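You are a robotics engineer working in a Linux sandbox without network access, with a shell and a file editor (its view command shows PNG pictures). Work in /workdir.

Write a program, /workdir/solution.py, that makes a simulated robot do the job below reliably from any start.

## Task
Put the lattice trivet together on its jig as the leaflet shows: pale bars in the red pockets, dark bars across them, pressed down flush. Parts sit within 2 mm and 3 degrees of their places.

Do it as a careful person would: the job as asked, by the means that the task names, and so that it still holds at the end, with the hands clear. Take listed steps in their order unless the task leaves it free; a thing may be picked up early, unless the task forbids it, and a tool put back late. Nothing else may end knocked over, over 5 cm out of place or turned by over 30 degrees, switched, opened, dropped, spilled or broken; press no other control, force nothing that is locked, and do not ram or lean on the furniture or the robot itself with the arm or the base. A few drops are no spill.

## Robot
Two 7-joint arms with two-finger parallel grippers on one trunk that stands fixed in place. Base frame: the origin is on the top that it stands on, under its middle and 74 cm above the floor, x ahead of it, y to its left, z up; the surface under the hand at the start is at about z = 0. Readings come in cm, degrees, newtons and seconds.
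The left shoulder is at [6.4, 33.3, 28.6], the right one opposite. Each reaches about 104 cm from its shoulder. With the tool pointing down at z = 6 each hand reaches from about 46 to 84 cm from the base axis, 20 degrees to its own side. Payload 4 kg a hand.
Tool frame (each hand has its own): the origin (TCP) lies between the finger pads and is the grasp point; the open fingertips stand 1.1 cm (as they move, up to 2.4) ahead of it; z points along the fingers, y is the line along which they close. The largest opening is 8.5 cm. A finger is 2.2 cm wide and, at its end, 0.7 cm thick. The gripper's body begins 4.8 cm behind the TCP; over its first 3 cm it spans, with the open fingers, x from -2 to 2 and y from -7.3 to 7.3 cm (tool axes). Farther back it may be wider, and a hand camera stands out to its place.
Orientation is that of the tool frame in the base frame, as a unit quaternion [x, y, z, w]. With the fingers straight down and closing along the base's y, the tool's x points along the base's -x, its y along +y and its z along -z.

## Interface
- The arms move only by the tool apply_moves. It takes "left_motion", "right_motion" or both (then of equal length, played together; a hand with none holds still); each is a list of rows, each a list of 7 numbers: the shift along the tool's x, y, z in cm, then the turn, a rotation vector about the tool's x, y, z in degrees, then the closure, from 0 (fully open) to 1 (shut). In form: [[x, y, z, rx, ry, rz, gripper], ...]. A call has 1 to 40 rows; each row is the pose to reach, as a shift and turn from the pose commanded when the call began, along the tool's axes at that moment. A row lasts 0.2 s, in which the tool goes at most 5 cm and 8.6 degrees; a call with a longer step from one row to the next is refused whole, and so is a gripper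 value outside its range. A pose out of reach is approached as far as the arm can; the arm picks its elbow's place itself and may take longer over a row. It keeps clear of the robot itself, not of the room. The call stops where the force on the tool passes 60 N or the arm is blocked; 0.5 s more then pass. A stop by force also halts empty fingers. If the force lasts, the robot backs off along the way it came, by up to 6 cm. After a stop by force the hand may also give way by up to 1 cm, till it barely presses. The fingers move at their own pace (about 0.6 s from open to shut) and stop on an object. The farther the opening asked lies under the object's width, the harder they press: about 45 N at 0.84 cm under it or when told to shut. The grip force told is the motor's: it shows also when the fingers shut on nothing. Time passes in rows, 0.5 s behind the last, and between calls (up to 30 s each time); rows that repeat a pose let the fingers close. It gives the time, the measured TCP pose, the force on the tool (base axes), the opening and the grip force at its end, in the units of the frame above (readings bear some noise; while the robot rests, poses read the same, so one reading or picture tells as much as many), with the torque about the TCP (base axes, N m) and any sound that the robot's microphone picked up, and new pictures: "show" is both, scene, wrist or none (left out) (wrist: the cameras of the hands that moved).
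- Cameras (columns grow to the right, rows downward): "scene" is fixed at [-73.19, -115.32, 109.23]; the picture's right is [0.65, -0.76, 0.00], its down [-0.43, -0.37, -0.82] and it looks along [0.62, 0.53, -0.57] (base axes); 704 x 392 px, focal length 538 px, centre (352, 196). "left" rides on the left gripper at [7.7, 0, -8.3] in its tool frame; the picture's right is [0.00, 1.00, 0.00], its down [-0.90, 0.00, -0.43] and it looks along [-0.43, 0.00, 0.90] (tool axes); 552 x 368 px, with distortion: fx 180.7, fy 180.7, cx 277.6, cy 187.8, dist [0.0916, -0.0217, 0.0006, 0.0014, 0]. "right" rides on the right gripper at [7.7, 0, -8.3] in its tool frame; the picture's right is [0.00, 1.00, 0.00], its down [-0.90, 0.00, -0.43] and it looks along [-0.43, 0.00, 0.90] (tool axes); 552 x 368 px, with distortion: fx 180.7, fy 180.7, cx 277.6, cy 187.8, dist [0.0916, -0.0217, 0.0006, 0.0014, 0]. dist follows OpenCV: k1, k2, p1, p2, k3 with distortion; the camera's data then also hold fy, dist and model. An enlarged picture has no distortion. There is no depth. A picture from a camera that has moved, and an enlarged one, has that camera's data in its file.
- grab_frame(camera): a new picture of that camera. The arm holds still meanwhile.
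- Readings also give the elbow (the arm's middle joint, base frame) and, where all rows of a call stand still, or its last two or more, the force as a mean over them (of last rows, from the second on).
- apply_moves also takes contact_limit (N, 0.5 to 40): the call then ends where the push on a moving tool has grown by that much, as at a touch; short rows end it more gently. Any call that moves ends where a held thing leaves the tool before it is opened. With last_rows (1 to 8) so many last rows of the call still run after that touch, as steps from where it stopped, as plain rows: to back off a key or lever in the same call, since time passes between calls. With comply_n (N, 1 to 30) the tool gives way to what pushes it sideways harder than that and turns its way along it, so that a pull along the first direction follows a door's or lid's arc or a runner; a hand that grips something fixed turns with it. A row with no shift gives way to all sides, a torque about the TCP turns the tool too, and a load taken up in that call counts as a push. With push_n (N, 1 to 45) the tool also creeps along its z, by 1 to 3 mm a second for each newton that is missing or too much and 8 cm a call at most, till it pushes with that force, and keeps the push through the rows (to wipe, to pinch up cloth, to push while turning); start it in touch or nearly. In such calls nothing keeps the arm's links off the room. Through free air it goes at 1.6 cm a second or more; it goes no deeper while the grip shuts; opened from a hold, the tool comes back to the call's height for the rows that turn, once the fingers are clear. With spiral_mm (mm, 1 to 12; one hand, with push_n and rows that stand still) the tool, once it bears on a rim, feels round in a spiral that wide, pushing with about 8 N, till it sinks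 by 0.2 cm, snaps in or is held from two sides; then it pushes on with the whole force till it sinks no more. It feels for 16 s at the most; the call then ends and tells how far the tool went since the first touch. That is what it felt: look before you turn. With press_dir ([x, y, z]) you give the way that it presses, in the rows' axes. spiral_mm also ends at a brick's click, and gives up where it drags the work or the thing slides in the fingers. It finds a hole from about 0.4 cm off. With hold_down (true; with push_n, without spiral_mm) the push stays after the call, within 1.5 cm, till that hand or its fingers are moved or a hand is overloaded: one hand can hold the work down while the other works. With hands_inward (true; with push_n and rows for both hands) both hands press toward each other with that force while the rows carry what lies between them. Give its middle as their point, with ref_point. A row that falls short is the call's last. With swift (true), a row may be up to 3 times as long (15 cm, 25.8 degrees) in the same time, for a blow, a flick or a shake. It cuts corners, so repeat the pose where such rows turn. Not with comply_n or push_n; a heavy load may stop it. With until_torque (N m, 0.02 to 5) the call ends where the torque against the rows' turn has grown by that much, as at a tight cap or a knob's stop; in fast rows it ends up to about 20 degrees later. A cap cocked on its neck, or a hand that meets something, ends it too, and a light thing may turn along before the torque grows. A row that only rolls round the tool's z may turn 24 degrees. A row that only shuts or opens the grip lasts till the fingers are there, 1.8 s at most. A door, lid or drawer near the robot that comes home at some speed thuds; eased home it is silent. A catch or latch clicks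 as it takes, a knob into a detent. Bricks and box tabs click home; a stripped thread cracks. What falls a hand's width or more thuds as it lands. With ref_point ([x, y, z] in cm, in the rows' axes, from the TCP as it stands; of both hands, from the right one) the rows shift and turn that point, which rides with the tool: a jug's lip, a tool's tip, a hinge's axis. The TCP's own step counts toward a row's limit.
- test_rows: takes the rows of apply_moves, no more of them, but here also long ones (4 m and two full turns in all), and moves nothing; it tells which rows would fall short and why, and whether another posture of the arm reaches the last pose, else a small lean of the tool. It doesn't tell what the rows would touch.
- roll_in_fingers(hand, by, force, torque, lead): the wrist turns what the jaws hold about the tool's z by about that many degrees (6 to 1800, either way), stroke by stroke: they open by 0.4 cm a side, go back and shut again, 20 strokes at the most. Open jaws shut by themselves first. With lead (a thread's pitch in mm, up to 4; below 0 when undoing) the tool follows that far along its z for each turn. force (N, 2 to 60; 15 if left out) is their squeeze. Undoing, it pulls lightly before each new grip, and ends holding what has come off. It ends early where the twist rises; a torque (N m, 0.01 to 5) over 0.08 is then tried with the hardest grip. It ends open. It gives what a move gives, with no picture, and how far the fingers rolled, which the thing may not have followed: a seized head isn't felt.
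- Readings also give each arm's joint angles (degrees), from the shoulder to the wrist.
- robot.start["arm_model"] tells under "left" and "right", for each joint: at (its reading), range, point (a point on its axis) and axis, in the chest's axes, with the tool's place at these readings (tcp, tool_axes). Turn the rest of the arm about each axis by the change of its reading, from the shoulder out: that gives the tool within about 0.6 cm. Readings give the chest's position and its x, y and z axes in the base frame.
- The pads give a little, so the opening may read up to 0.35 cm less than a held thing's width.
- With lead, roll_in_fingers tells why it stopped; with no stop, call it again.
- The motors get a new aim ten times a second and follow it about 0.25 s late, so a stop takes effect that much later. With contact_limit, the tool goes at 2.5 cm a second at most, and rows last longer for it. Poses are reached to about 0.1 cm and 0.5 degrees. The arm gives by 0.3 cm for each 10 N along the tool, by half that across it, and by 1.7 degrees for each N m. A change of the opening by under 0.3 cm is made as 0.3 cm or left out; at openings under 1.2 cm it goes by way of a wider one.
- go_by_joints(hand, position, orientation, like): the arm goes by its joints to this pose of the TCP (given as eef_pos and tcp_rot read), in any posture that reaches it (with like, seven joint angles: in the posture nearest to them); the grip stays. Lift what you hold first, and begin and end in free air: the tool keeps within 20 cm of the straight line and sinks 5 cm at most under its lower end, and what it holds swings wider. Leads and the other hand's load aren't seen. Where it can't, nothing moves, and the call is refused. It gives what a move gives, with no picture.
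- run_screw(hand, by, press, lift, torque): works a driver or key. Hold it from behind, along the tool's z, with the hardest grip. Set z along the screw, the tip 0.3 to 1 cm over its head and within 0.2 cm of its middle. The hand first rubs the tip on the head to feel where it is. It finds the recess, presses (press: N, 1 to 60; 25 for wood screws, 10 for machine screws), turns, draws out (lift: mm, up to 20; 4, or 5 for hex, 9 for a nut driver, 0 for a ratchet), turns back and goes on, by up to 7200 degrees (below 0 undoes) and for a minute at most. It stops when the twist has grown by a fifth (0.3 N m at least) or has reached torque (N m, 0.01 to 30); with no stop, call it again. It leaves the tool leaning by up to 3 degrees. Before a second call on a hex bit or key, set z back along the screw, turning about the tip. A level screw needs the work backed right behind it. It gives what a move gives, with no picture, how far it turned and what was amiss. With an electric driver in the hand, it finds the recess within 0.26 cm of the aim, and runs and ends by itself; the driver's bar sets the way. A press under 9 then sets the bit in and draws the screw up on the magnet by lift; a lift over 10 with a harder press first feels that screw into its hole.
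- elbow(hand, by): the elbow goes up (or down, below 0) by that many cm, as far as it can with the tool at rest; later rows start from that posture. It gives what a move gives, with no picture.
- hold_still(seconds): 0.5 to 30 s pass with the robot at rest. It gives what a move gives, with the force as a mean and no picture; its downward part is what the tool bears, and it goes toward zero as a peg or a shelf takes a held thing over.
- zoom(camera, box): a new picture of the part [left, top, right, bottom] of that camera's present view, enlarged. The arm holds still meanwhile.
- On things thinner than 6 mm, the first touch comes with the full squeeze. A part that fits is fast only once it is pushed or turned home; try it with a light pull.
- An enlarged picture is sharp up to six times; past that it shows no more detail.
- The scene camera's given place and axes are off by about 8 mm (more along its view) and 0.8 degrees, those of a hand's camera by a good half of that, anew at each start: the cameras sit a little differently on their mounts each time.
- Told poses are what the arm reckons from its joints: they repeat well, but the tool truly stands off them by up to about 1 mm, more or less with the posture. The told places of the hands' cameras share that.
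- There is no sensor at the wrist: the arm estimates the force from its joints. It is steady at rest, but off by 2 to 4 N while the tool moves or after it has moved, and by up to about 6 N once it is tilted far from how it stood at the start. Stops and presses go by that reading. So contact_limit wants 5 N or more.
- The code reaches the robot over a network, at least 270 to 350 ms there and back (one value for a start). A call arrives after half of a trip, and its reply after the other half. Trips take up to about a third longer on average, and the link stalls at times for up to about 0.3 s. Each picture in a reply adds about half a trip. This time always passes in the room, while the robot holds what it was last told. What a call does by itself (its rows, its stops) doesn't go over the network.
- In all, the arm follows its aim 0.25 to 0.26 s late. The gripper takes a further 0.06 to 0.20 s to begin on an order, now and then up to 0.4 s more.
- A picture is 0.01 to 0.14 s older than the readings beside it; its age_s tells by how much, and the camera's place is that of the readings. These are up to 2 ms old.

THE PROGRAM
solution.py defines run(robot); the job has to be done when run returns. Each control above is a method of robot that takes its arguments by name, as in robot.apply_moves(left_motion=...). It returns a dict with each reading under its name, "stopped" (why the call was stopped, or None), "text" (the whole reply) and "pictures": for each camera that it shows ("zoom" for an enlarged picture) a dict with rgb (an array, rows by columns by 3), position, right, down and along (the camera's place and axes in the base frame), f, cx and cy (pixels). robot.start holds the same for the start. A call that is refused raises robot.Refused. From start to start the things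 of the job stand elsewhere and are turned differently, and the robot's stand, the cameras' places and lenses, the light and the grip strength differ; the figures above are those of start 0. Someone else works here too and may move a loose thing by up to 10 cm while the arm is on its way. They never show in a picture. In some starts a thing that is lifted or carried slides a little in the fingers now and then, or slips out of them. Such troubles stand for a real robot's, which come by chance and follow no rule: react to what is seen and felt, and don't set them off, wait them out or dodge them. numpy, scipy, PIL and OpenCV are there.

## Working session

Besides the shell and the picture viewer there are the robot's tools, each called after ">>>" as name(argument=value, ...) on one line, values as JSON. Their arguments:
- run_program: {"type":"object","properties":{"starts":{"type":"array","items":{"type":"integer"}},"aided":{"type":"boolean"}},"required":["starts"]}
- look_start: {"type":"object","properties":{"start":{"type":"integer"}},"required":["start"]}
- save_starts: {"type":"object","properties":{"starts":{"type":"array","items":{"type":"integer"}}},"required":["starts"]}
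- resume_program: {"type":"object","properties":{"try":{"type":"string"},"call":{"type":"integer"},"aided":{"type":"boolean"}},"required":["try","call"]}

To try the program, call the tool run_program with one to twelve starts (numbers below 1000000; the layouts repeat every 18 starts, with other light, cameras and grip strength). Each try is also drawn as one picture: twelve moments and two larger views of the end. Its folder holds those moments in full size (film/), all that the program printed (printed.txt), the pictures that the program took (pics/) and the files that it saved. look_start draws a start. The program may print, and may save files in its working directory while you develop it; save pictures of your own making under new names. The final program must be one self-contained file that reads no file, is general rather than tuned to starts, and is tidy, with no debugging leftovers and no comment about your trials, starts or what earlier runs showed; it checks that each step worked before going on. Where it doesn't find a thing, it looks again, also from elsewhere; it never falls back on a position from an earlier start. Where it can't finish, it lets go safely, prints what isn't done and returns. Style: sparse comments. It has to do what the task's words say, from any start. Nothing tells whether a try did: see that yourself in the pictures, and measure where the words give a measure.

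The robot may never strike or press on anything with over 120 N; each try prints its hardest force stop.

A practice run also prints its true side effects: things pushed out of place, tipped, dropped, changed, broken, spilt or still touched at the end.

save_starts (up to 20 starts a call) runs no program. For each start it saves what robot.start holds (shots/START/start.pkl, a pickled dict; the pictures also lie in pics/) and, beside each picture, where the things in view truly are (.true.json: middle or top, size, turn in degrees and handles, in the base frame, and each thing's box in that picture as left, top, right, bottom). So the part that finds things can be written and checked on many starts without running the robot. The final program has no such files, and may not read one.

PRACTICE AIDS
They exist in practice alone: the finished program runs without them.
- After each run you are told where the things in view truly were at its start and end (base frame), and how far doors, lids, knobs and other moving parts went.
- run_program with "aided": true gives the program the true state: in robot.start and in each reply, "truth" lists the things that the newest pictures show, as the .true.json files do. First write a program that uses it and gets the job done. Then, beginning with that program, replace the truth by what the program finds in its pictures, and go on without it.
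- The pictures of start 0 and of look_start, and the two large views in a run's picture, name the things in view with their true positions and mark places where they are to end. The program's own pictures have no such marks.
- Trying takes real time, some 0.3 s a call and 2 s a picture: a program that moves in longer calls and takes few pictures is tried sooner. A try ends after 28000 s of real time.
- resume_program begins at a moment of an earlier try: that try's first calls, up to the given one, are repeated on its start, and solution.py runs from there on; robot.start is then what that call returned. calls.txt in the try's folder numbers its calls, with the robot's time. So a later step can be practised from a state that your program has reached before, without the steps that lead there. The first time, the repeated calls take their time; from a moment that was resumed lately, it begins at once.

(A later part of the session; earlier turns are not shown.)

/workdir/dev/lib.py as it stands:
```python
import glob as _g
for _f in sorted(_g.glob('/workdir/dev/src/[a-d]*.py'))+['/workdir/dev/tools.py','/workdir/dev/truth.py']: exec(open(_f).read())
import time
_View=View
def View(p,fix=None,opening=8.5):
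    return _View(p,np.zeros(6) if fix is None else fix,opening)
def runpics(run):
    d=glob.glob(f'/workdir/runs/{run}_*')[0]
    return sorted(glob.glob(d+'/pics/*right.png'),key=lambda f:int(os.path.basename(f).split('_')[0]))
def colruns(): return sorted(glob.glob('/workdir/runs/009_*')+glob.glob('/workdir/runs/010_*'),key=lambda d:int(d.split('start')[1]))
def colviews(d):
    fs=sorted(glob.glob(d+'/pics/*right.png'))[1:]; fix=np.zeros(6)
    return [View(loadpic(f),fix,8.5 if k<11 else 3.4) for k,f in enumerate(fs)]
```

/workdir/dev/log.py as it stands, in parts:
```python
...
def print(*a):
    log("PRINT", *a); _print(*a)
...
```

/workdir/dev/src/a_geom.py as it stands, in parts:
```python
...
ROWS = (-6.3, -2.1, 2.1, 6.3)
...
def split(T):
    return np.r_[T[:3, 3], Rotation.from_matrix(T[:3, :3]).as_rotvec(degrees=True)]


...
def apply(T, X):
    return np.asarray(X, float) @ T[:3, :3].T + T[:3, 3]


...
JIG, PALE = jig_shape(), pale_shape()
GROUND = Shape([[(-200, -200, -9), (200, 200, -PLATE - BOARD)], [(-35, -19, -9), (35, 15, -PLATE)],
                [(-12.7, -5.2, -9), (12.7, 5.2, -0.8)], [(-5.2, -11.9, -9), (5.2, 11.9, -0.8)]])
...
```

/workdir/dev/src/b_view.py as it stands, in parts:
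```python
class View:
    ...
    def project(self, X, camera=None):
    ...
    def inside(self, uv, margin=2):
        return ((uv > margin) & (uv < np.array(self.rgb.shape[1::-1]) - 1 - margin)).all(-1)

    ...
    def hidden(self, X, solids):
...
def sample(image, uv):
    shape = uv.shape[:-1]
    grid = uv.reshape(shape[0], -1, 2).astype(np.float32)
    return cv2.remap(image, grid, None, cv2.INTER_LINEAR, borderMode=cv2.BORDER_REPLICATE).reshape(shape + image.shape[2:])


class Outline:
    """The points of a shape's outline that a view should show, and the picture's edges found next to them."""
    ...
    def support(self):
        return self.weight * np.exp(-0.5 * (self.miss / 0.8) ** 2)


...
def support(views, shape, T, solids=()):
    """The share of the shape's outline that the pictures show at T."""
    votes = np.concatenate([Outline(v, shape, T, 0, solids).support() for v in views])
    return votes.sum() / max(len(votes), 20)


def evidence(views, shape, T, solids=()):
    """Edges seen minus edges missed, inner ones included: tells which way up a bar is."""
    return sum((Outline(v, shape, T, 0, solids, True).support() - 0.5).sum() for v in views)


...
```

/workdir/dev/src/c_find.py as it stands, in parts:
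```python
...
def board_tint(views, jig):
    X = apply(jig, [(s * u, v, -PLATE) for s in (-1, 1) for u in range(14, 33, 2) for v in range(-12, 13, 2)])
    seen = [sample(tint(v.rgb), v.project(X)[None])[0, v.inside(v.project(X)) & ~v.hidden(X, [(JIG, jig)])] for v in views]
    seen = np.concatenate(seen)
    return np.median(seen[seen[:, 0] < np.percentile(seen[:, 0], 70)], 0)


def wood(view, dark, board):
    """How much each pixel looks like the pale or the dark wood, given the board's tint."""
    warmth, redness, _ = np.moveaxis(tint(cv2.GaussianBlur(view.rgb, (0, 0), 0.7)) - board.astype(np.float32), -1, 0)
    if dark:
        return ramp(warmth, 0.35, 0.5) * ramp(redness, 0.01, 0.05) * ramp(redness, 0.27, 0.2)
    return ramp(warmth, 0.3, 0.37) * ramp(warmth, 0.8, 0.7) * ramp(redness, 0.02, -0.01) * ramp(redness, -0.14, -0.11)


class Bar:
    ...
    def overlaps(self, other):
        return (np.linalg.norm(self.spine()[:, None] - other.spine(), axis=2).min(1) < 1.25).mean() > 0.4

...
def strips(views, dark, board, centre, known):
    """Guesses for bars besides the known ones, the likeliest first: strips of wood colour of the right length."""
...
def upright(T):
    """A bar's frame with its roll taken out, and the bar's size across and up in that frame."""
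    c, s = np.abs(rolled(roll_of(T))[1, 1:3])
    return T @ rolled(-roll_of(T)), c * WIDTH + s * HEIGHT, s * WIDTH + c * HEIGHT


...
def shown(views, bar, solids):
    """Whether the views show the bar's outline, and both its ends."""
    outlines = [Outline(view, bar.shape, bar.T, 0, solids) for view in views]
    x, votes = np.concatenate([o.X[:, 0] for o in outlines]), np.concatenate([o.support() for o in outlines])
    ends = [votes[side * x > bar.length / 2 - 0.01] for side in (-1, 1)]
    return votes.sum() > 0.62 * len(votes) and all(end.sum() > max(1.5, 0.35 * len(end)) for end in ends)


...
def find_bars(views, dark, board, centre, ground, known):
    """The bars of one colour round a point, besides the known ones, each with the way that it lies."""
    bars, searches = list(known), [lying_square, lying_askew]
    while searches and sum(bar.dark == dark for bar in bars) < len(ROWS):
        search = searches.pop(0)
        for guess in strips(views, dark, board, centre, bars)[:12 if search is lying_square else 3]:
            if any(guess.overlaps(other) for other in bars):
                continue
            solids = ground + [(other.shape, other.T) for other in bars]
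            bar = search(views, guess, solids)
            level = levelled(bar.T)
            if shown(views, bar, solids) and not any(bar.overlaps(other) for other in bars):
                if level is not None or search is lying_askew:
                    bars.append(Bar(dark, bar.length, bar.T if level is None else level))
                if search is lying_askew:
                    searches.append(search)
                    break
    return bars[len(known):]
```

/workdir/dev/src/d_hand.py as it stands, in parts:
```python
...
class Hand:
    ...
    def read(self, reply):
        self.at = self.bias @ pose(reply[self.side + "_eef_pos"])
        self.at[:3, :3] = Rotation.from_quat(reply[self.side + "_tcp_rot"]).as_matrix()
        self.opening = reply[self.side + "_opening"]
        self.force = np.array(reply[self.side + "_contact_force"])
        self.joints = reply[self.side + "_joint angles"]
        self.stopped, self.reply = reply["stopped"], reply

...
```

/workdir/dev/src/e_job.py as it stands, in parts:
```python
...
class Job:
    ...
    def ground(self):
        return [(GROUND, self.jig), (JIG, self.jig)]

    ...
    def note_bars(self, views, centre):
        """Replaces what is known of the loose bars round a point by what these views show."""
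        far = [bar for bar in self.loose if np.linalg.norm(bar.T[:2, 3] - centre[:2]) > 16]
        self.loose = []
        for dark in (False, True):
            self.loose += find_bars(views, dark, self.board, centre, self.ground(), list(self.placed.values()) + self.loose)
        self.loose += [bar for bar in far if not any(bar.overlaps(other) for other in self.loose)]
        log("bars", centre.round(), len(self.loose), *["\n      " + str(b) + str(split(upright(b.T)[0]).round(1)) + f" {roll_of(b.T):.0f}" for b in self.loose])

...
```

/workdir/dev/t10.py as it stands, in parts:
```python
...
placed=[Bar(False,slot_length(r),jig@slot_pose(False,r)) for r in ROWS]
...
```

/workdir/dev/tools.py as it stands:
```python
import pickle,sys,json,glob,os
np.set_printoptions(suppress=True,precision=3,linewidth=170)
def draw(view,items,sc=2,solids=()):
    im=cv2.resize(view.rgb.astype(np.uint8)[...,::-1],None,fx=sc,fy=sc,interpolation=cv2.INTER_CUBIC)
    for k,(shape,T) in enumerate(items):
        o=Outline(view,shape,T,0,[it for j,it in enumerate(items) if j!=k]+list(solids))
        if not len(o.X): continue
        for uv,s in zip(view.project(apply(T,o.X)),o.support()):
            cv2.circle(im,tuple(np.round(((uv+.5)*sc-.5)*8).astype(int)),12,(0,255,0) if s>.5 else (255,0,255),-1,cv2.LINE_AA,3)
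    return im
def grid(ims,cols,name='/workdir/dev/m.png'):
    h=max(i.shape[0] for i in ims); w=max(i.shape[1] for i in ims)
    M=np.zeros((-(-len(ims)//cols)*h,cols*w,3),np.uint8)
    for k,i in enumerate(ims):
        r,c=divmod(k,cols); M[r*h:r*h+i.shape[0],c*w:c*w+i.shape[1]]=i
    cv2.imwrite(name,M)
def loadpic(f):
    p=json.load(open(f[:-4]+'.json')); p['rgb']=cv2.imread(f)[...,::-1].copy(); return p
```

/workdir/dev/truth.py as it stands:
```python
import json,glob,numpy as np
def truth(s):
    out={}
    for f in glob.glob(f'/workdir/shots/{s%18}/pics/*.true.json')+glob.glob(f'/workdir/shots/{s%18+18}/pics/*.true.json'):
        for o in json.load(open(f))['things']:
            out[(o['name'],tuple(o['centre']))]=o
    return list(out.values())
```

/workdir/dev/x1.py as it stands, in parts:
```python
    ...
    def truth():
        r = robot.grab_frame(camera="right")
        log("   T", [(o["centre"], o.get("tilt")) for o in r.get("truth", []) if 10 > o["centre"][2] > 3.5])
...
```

```bash
cd /workdir; cat > dev/t11.py <<'EOF'
exec(open('/workdir/dev/lib.py').read())
cal=pickle.load(open('/workdir/dev/cal2.pkl','rb'))
ims=[]
def fill(views,b,board,solids):
    X=apply(b.T,[(x,0,-.3) for x in np.linspace(-.47,.47,30)*b.length]); vals=[]
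    for v in views:
        uv=v.project(X); ok=v.inside(uv)&~v.hidden(X,solids)
        vals+=list(sample(wood(v,b.dark,board),uv[None])[0][ok])
    return np.mean(vals),len(vals)
for d in colruns():
    s=int(d.split('start')[1])
    if s not in (0,2,4,8,12,16): continue
    V=colviews(d); J,V[0].fix[:]=cal[s]; board=board_tint(V[:5],J); ground=[(GROUND,J),(JIG,J)]
    bars=[]
    for views,u in ((V[5:8],24),(V[8:11],-24)):
        for dark in (False,True):
            new=find_bars(views,dark,board,apply(J,(u,0,0)),ground,bars); bars+=new
            for b in new:
                o=min([o for o in truth(s) if 'bar' in o['name']],key=lambda o:np.linalg.norm(b.T[:3,3]-o['centre']))
                e=np.linalg.norm(b.T[:3,3]-o['centre']); sol=ground+[(c.shape,c.T) for c in bars if c is not b]
                n=sum(len(Outline(v,b.shape,b.T,0,sol).X) for v in views)
                print(s,b,'BAD' if e>1 else '',split(upright(b.T)[0]).round(),round(support(views,b.shape,b.T,sol),2),round(evidence(views,b.shape,b.T,sol)),n,np.round(fill(views,b,board,sol),2),flush=True)
                if e>1: ims+=[draw(v,[(b.shape,b.T)],1,sol) for v in views]
grid(ims[:18],3)
EOF
python3 dev/t11.py
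```

```text
0 short pale bar  [28.  2.  2. -0.  0. 90.] 0.9 184 255 [ 1. 90.]
0 short pale bar  [23.  2.  2. -0. -0. 90.] 0.86 183 263 [ 1. 90.]
0 long pale bar  [16. 11.  2. -0. -0. 97.] 0.92 188 279 [ 1. 77.]
0 long pale bar  [35.  6.  2. -0. -0. 77.] 0.92 186 234 [ 1. 86.]
0 short dark bar BAD [48. 24.  2.  1. -1. 89.] 0.69 26 184 [ 0.85 60.  ]
0 long dark bar  [ 26. -38.   2.   0.  -0.   0.] 0.87 135 223 [ 1. 90.]
0 short dark bar  [ 26. -44.   2.  -0.  -0.   0.] 0.9 134 213 [ 1. 90.]
0 long dark bar  [ 26. -54.   2.   0.   0.   0.] 0.93 154 266 [ 1. 90.]
0 short dark bar  [ 26. -49.   2.  -0.  -0.   0.] 0.85 113 195 [ 1. 90.]
2 short pale bar  [23.  2.  2.  0.  0. 90.] 0.89 191 268 [ 1. 90.]
2 short pale bar  [28.  2.  2.  0. -0. 90.] 0.9 179 256 [ 1. 90.]
2 long pale bar  [17.  2.  2. -0.  0. 90.] 0.94 199 304 [ 1. 90.]
2 short dark bar BAD [48. 23.  1. -0.  0. 88.] 0.65 18 184 [ 0.83 60.  ]
2 long pale bar BAD [ 51. -65.   4.   0.  -0.  90.] 0.67 31 198 [ 0.77 54.  ]
2 short dark bar  [ 26. -44.   2.  -0.  -0.   0.] 0.91 136 216 [ 1. 90.]
2 long dark bar  [ 26. -38.   2.   0.   0.   0.] 0.86 141 247 [ 1. 90.]
2 long dark bar  [ 26. -54.   2.   0.  -0.  -0.] 0.9 131 230 [ 1. 90.]
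2 short dark bar  [ 26. -49.   2.   0.  -0.  -0.] 0.91 130 191 [ 1. 90.]
4 long pale bar  [ 21.  24.   2.   0.  -0. 102.] 0.89 177 280 [ 1. 79.]
4 short pale bar  [ 18.  14.   2.  -0.   0. 135.] 0.86 182 276 [ 1. 90.]
4 short pale bar  [ 15.  10.   2.  -0.  -0. 135.] 0.89 195 277 [ 0.99 90.  ]
4 long pale bar  [  4.  13.   2.  -0.   0. 139.] 0.9 188 272 [ 1. 75.]
4 short dark bar BAD [ 42. -12.   5.  -1.   3.  39.] 0.74 28 117 [ 0.17 37.  ]
4 short dark bar BAD [ 42. -15.   4.   1.  -2.  49.] 0.9 22 57 [ 0.99 13.  ]
4 short dark bar BAD [ 18.  43.   1.  -3.   1. 131.] 0.63 18 191 [ 0.77 56.  ]
4 long dark bar  [ 46. -16.   2.   0.   0.  45.] 0.86 152 253 [ 1. 90.]
4 short dark bar  [ 53. -23.   2.  -0.  -0.  45.] 0.86 136 226 [ 1. 90.]
4 short dark bar  [ 49. -20.   2.   0.  -0.  45.] 0.9 139 219 [ 1. 90.]
4 long dark bar  [ 57. -27.   2.  -0.  -0.  45.] 0.86 137 262 [ 1. 90.]
8 short pale bar  [29. 24.  2. -0.  0. 98.] 0.9 126 199 [ 1. 78.]
8 long pale bar  [ 17. -10.   1.   0.   0. 145.] 0.86 171 241 [ 1. 83.]
8 short pale bar  [ 17.  12.   2.   0.  -0. 140.] 0.86 158 233 [ 1. 90.]
8 long pale bar  [ 22.  18.   2.  -0.  -0. 135.] 0.87 161 240 [ 1. 90.]
8 short dark bar BAD [ 43. -11.   4.   0.  -1.  46.] 0.65 30 138 [ 0.2 42. ]
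8 short dark bar BAD [ 43. -13.   4.   0.  -1.  46.] 0.83 20 67 [ 1. 32.]
8 long dark bar  [ 46. -16.   2.   0.  -0.  45.] 0.92 141 221 [ 1. 90.]
8 short dark bar  [ 49. -20.   2.   0.  -0.  45.] 0.92 129 211 [ 1. 90.]
8 short dark bar  [ 53. -23.   2.  -0.   0.  45.] 0.9 124 195 [ 1. 90.]
8 long dark bar  [ 57. -27.   2.   0.  -0.  45.] 0.94 132 229 [ 1. 90.]
12 long dark bar  [ 46. -16.   2.   0.  -0.  45.] 0.85 151 251 [ 1. 90.]
12 short dark bar  [ 53. -23.   2.  -0.   0.  45.] 0.85 128 224 [ 1. 90.]
12 short dark bar  [ 49. -20.   2.   0.  -0.  45.] 0.85 124 218 [ 1. 90.]
12 long dark bar  [ 57. -27.   2.  -0.  -0.  45.] 0.84 122 267 [ 1. 90.]
16 short pale bar  [33.  2.  2.  0.  0. 90.] 0.9 193 264 [ 1. 90.]
16 long pale bar  [15.  7.  1.  0.  0. 81.] 0.87 108 169 [ 1. 60.]
16 short pale bar  [28.  2.  2.  0. -0. 90.] 0.86 182 267 [ 1. 90.]
16 long pale bar  [38.  2.  2.  0. -0. 90.] 0.94 192 281 [ 1. 90.]
16 short dark bar BAD [53. 23.  1.  2. -2. 91.] 0.63 19 206 [ 0.72 60.  ]
16 short dark bar  [ 31. -44.   2.   0.   0.  -0.] 0.91 137 211 [ 1. 90.]
16 short dark bar  [ 31. -49.   2.   0.   0.  -0.] 0.91 131 195 [ 1. 90.]
16 long dark bar  [ 31. -54.   2.  -0.  -0.  -0.] 0.94 143 229 [ 1. 90.]
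16 long dark bar  [ 31. -38.   2.  -0.   0.   0.] 0.87 137 221 [ 1. 90.]
```

View /workdir/dev/m.png

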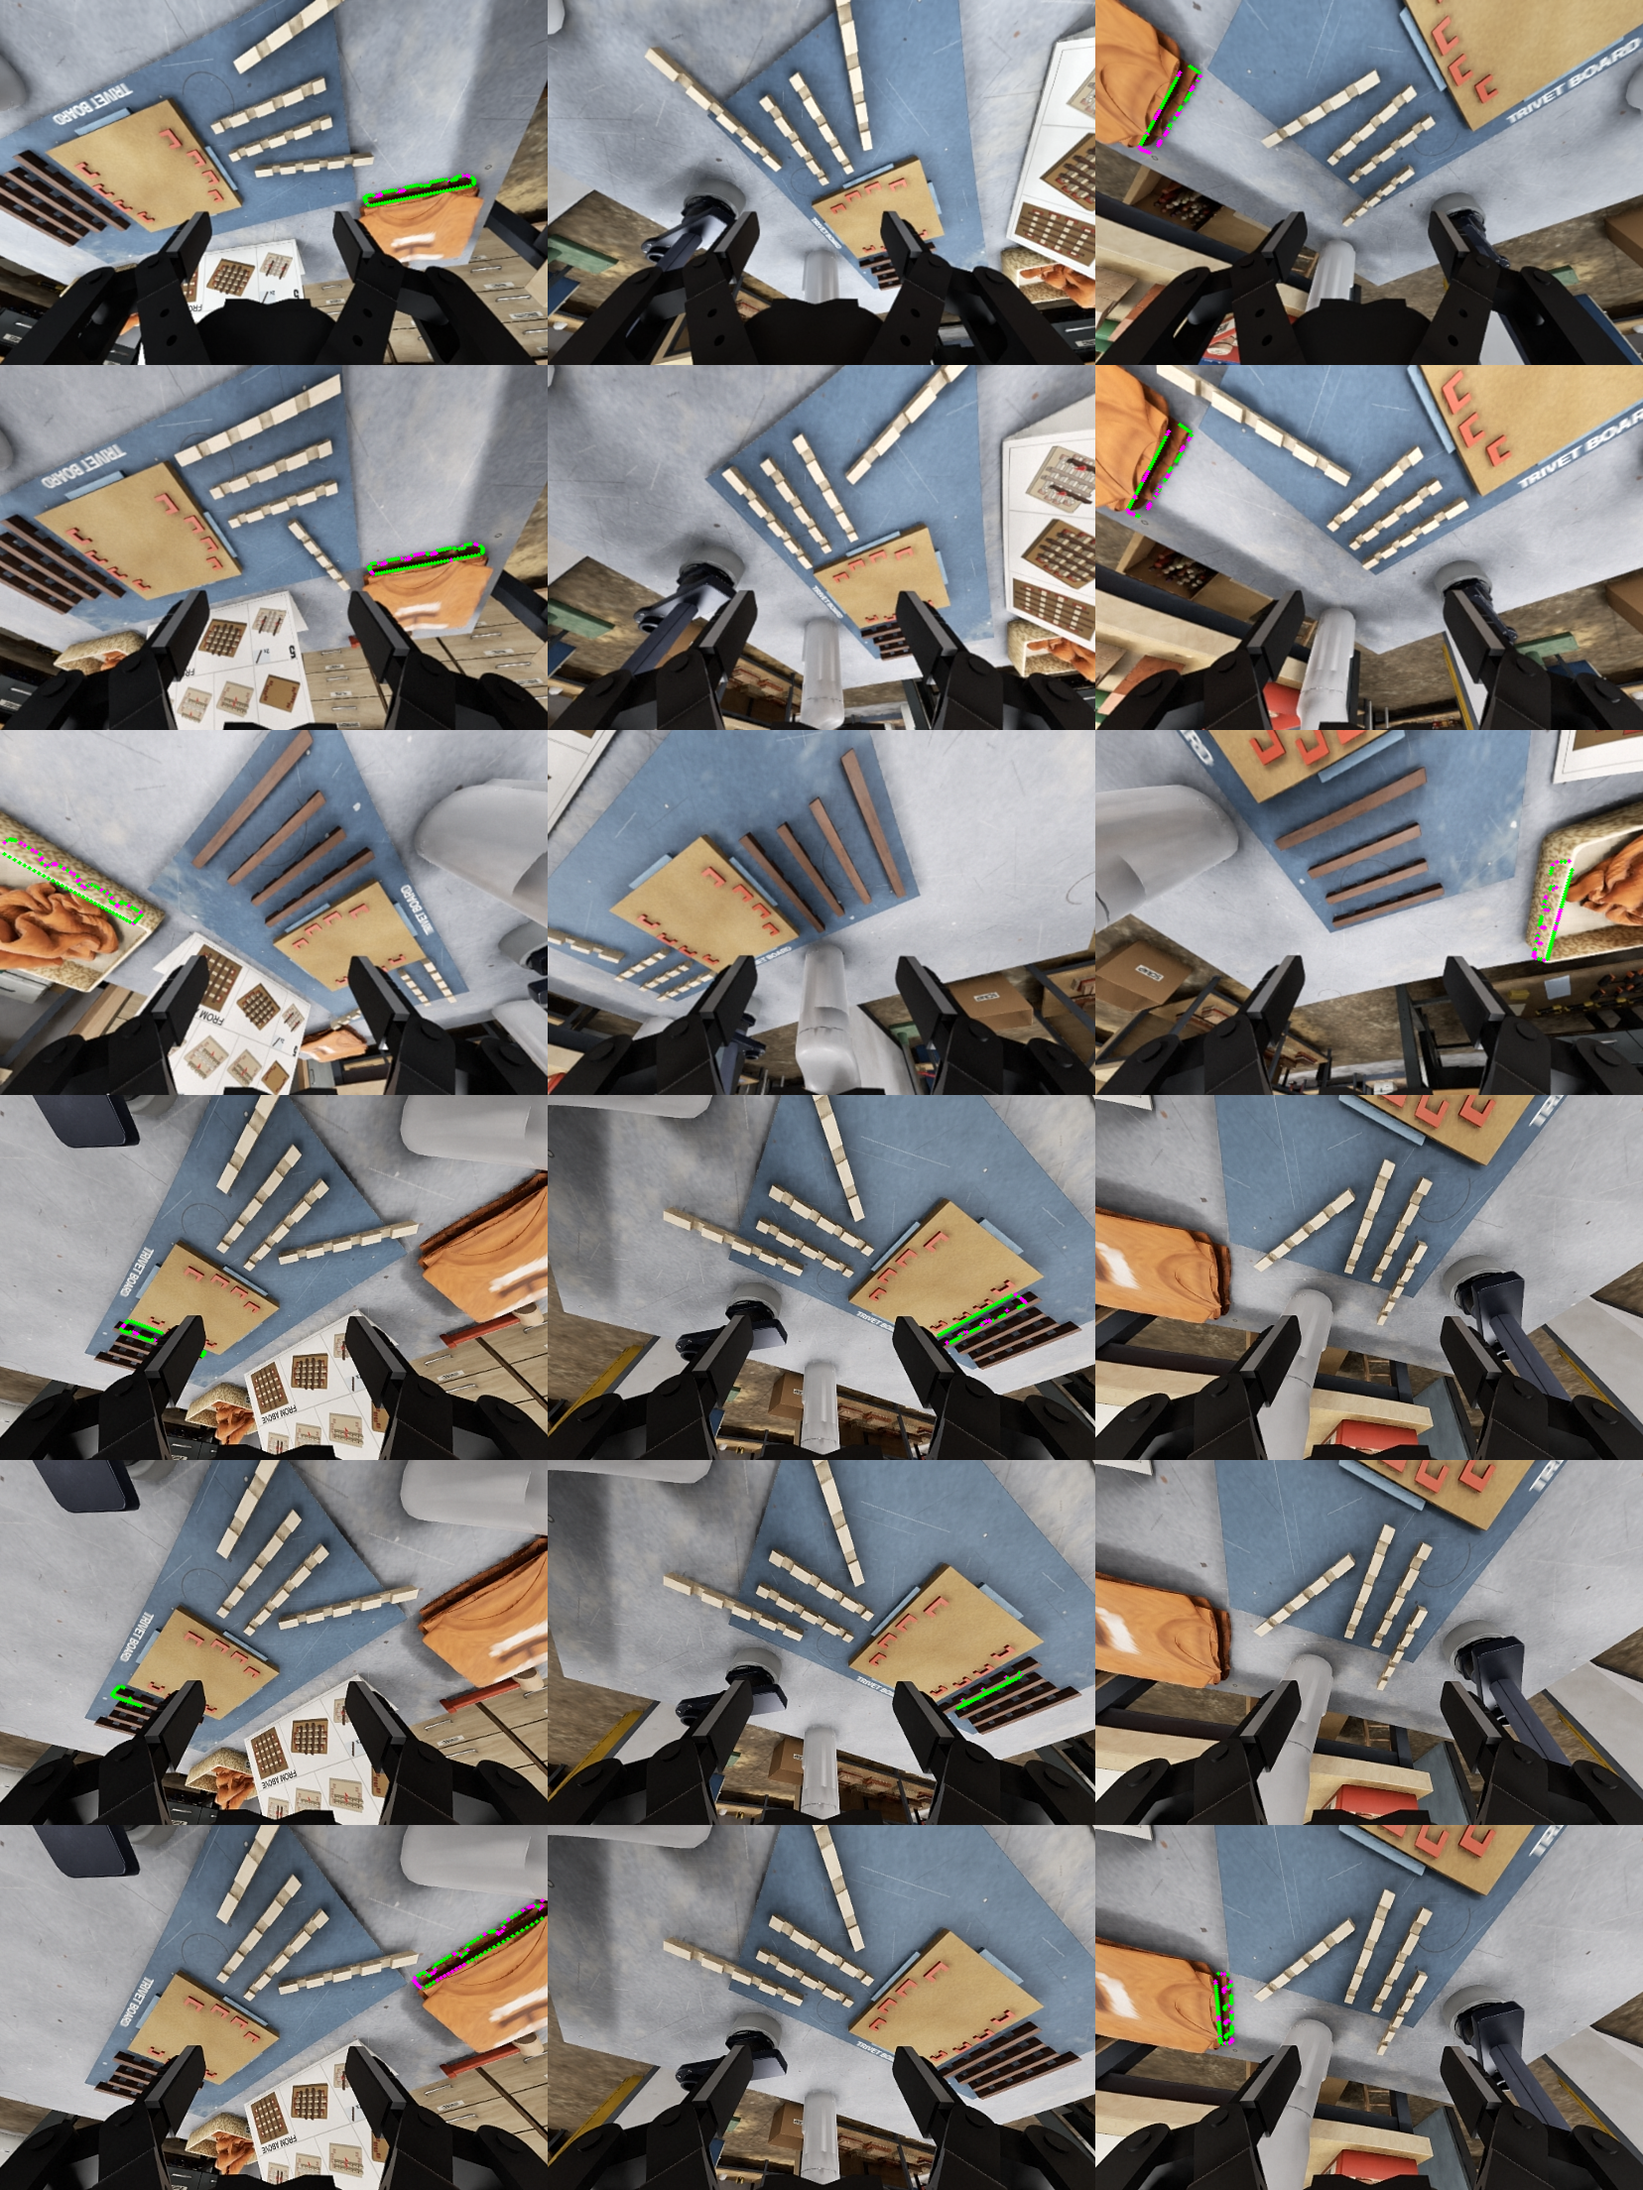

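```bash
cd /workdir; python3 - <<'EOF'
p='dev/src/c_find.py'; s=open(p).read()
s=s.replace('''    return votes.sum() > 0.62 * len(votes) and all(end.sum() > max(1.5, 0.35 * len(end)) for end in ends)
''','''    return votes.sum() > 0.62 * len(votes) and all(end.sum() > max(1.5, 0.35 * len(end)) for end in ends) \\
        and evidence(views, bar.shape, bar.T, solids) > 50
''')
s=s.replace('''    bars, searches = list(known), [lying_square, lying_askew]
    while searches and sum(bar.dark == dark for bar in bars) < len(ROWS):
        search = searches.pop(0)
        for guess in strips(views, dark, board, centre, bars)[:12 if search is lying_square else 3]:
''','''    bars, searches = list(known), [(lying_square, 28, 12), (lying_askew, 19, 3)]
    while searches and sum(bar.dark == dark for bar in bars) < len(ROWS):
        search, radius, most = searches.pop(0)
        guesses = strips(views, dark, board, centre, bars)
        for guess in [guess for guess in guesses if np.linalg.norm(guess.T[:2, 3] - centre[:2]) < radius][:most]:
''')
s=s.replace("searches.append(search)","searches.append((search, radius, most))")
open(p,'w').write(s)
p='dev/src/e_job.py'; s=open(p).read()
s=s.replace('''        far = [bar for bar in self.loose if np.linalg.norm(bar.T[:2, 3] - centre[:2]) > 16]
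        self.loose = []
        for dark in (False, True):
            self.loose += find_bars(views, dark, self.board, centre, self.ground(), list(self.placed.values()) + self.loose)
        self.loose += [bar for bar in far if not any(bar.overlaps(other) for other in self.loose)]
''','''        self.loose = [bar for bar in self.loose if np.linalg.norm(bar.T[:2, 3] - centre[:2]) > 16]
        for dark in (False, True):
            self.loose += find_bars(views, dark, self.board, centre, self.ground(), list(self.placed.values()) + self.loose)
''')
open(p,'w').write(s)
EOF
python3 dev/t10.py
```

```text
0 8 0.14 0.16 0.14 0.16 0.11 0.11 0.12 0.16 11s
1 8 0.10 0.09 0.11 0.03 0.01 0.13 0.07 0.09 11s
2 7 0.01 0.05 0.03 0.05 0.04 0.07 0.04 20s
3 8 0.07 0.07 0.06 0.08 0.05 0.06 0.02 0.05 12s
4 8 0.08 0.07 0.07 0.08 0.05 0.05 0.01 0.12 11s
8 8 0.07 0.10 0.06 0.12 0.08 0.09 0.08 0.17 14s
9 8 0.20 0.16 0.01 0.13 0.09 0.07 0.04 0.13 13s
10 8 0.08 0.03 0.05 0.03 0.01 0.05 0.02 0.05 11s
12 4 0.06 0.04 0.03 0.12 27s
13 8 0.15 0.12 0.21 0.24 0.20 0.23 0.26 0.11 11s
15 8 0.14 0.15 0.10 0.10 0.13 0.05 0.10 0.22 12s
16 8 0.09 0.02 0.08 0.08 0.21 0.19 0.17 0.15 12s
29 8 0.18 0.22 0.25 0.19 0.26 0.20 0.25 0.11 13s
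32 8 0.06 0.16 0.04 0.11 0.05 0.08 0.12 0.09 16s
long dark bar [33.853 -1.396  5.159  0.059 -0.142 44.874] -129.26678353425476
18.229015588760376
short dark bar [ 49.38  -19.665   2.3    -0.     -0.     44.473] -180.0
long dark bar [33.851 -1.379  5.147  0.151 -0.367 44.836] -131.5558979910075
13.149346351623535
```

```bash
cd /workdir; wc -l dev/src/*.py dev/log.py; cat dev/build.sh; cat dev/log.py; cat dev/src/a_geom.py
```

```text
  146 dev/src/a_geom.py
  184 dev/src/b_view.py
  206 dev/src/c_find.py
  122 dev/src/d_hand.py
  520 dev/src/e_job.py
   24 dev/log.py
 1202 total
#!/bin/bash
cd /workdir/dev; cat src/[a-e]*.py log.py "$@" > ../solution.py


np.set_printoptions(suppress=True, precision=2, linewidth=200)
_LOG = []
def log(*a):
    _LOG.append(" ".join(f"{x:.2f}" if isinstance(x, float) else str(x) for x in a))
    open("log.txt", "w").write("\n".join(_LOG) + "\n")
_read = Hand.read
def _logged(self, reply):
    _read(self, reply)
    odd = [l for l in reply["text"].split("\n") if not l.startswith(("left_", "right_", "chest", "right joint", "left joint", "clock", "taken"))]
    if odd and "force on the tool changed" not in " ".join(odd): log("    !", self.side, reply["clock"], odd, self.joints)
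Hand.read = _logged
_print = print
def print(*a):
    log("PRINT", *a); _print(*a)
_look = Hand.look
_POSES = []
def _looked(self):
    v = _look(self)
    _POSES.append([*split(self.at), self.opening, *self.fix, *split(inv(self.at) @ v.told @ inv(MOUNT))])
    np.savetxt("looks.txt", _POSES, "%.3f")
    return v
Hand.look = _looked
"""Builds the lattice trivet on its jig. Lengths are in cm, angles in degrees, poses are 4x4 matrices."""
import cv2
import numpy as np
from scipy.spatial.transform import Rotation

LONG, SHORT, WIDTH, HEIGHT, NOTCH = 20.4, 17.2, 1.4, 1.8, 1.45
ROWS = (-6.3, -2.1, 2.1, 6.3)
PLATE, RIM, BOARD = 1.6, 0.5, 1.4
TIP = 2.38
SPAN = 8.5
SHOULDER = (6.4, 33.3)


def pose(p=(0, 0, 0), turn=(0, 0, 0)):
    T = np.eye(4)
    T[:3, :3] = cv2.Rodrigues(np.radians(np.asarray(turn, float)))[0]
    T[:3, 3] = p
    return T


def split(T):
    return np.r_[T[:3, 3], Rotation.from_matrix(T[:3, :3]).as_rotvec(degrees=True)]


def nudge(T, d):
    return T @ pose(d[:3], d[3:6])


def inv(T):
    return np.linalg.inv(T)


def apply(T, X):
    return np.asarray(X, float) @ T[:3, :3].T + T[:3, 3]


def heading(T):
    return np.degrees(np.arctan2(T[1, 0], T[0, 0]))


def wrap(angle):
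    return (angle + 180) % 360 - 180


def flat(p, yaw):
    return pose(p, (0, 0, yaw))


def rolled(angle):
    return pose(turn=(angle, 0, 0))


def downward(p, yaw):
    return flat(p, yaw) @ rolled(180)


def raised(T, dz):
    return pose((0, 0, dz)) @ T


MOUNT = pose((7.7, 0, -8.37)) @ pose(turn=(0, -25.53, 0)) @ pose(turn=(0, 0, 90))


class Shape:
    """Prisms given by counter-clockwise outlines: sample points on their edges, and boxes that fill them."""

    def __init__(self, boxes):
        self.boxes = np.array(boxes, float)
        self.edges = np.zeros((0, 4, 3))

    def edge(self, a, b, n1, n2, spacing):
        a, b = np.array(a, float), np.array(b, float)
        length = np.linalg.norm(b - a)
        n = max(1, round(length / spacing))
        rows = [(a + (b - a) * (k + 1) / (n + 1), (b - a) / length, n1, n2) for k in range(n)]
        self.edges = np.concatenate([self.edges, rows])

    def holds(self, T, X, margin):
        """Which of the points lie within the margin of this shape, placed at T."""
        X = apply(inv(T), X)[:, None]
        return ((X > self.boxes[:, 0] - margin) & (X < self.boxes[:, 1] + margin)).all(2).any(1)


def bar_shape(length):
    """x along the bar, notches towards +z, origin in its middle."""
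    x, y, z = length / 2, WIDTH / 2, HEIGHT / 2
    cuts = [-x] + [r + s * NOTCH / 2 for r in ROWS for s in (-1, 1)] + [x]
    teeth = list(zip(cuts[::2], cuts[1::2]))
    shape = Shape([[(-x, -y, -z), (x, y, 0)]] + [[(a, -y, -0.1), (b, y, z)] for a, b in teeth])
    outline = [(-x, -z), (x, -z)]
    for a, b in teeth[::-1]:
        outline += [(b, 0)] * (b < x) + [(b, z), (a, z)] + [(a, 0)] * (a > -x)
    outline = np.array(outline, float)
    sides = np.roll(outline, -1, 0) - outline
    normals = np.c_[sides[:, 1], 0 * sides[:, 0], -sides[:, 0]] / np.linalg.norm(sides, axis=1)[:, None]
    for k, (a, d) in enumerate(zip(outline, sides)):
        for s in (-1, 1):
            shape.edge((a[0], s * y, a[1]), (a[0] + d[0], s * y, a[1] + d[1]), (0, s, 0), normals[k], 0.5)
        if a[1] != 0:
            shape.edge((a[0], -y, a[1]), (a[0], y, a[1]), normals[k - 1], normals[k], 0.3)
    return shape


def jig_shape():
    """x along the pale bars, origin in the middle of the plate's top."""
    shape = Shape([[(-11.8, -11, -PLATE), (11.8, 11, 0)]])
    outlines = [([(-11.8, -11), (11.8, -11), (11.8, 11), (-11.8, 11)], 0, 0.8)]
    for row in ROWS:
        end = slot_length(row) / 2
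        tip, inner, back = end - 1.05, end + 0.05, end + 0.85
        for s in (-1, 1):
            c = [(tip, -1.4), (back, -1.4), (back, 1.4), (tip, 1.4), (tip, .75), (inner, .75), (inner, -.75), (tip, -.75)]
            outlines.append(([(s * a, row + s * b) for a, b in c], RIM, 0.45))
            for i, j in ((0, 6), (4, 2), (5, 1)):
                corners = np.array([outlines[-1][0][i] + (0,), outlines[-1][0][j] + (RIM,)])
                shape.boxes = np.concatenate([shape.boxes, [np.sort(corners, 0)]])
    for outline, z, spacing in outlines:
        for a, b in zip(outline, outline[1:] + outline[:1]):
            normal = np.array([b[1] - a[1], a[0] - b[0], 0])
            shape.edge(a + (z,), b + (z,), (0, 0, 1), normal / np.linalg.norm(normal), spacing)
    return shape


def slot_length(row):
    return LONG if abs(row) < 4 else SHORT


def pale_shape():
    """The four pale bars in their pockets, in the jig's frame."""
    shape = Shape(np.concatenate([BARS[slot_length(row)].boxes + (0, row, HEIGHT / 2) for row in ROWS]))
    shape.edges = np.concatenate([BARS[slot_length(row)].edges + np.outer((1, 0, 0, 0), (0, row, HEIGHT / 2)) for row in ROWS])
    return shape


BARS = {length: bar_shape(length) for length in (LONG, SHORT)}
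JIG, PALE = jig_shape(), pale_shape()
GROUND = Shape([[(-200, -200, -9), (200, 200, -PLATE - BOARD)], [(-35, -19, -9), (35, 15, -PLATE)],
                [(-12.7, -5.2, -9), (12.7, 5.2, -0.8)], [(-5.2, -11.9, -9), (5.2, 11.9, -0.8)]])
SLOTS = [(dark, row) for dark in (False, True) for row in (2.1, -2.1, 6.3, -6.3)]
FLIPS = (pose(), pose(turn=(0, 0, 180)))


def slot_pose(dark, row):
    if dark:
        return flat((row, 0, HEIGHT / 2), 90) @ rolled(180)
    return pose((0, row, HEIGHT / 2))
```

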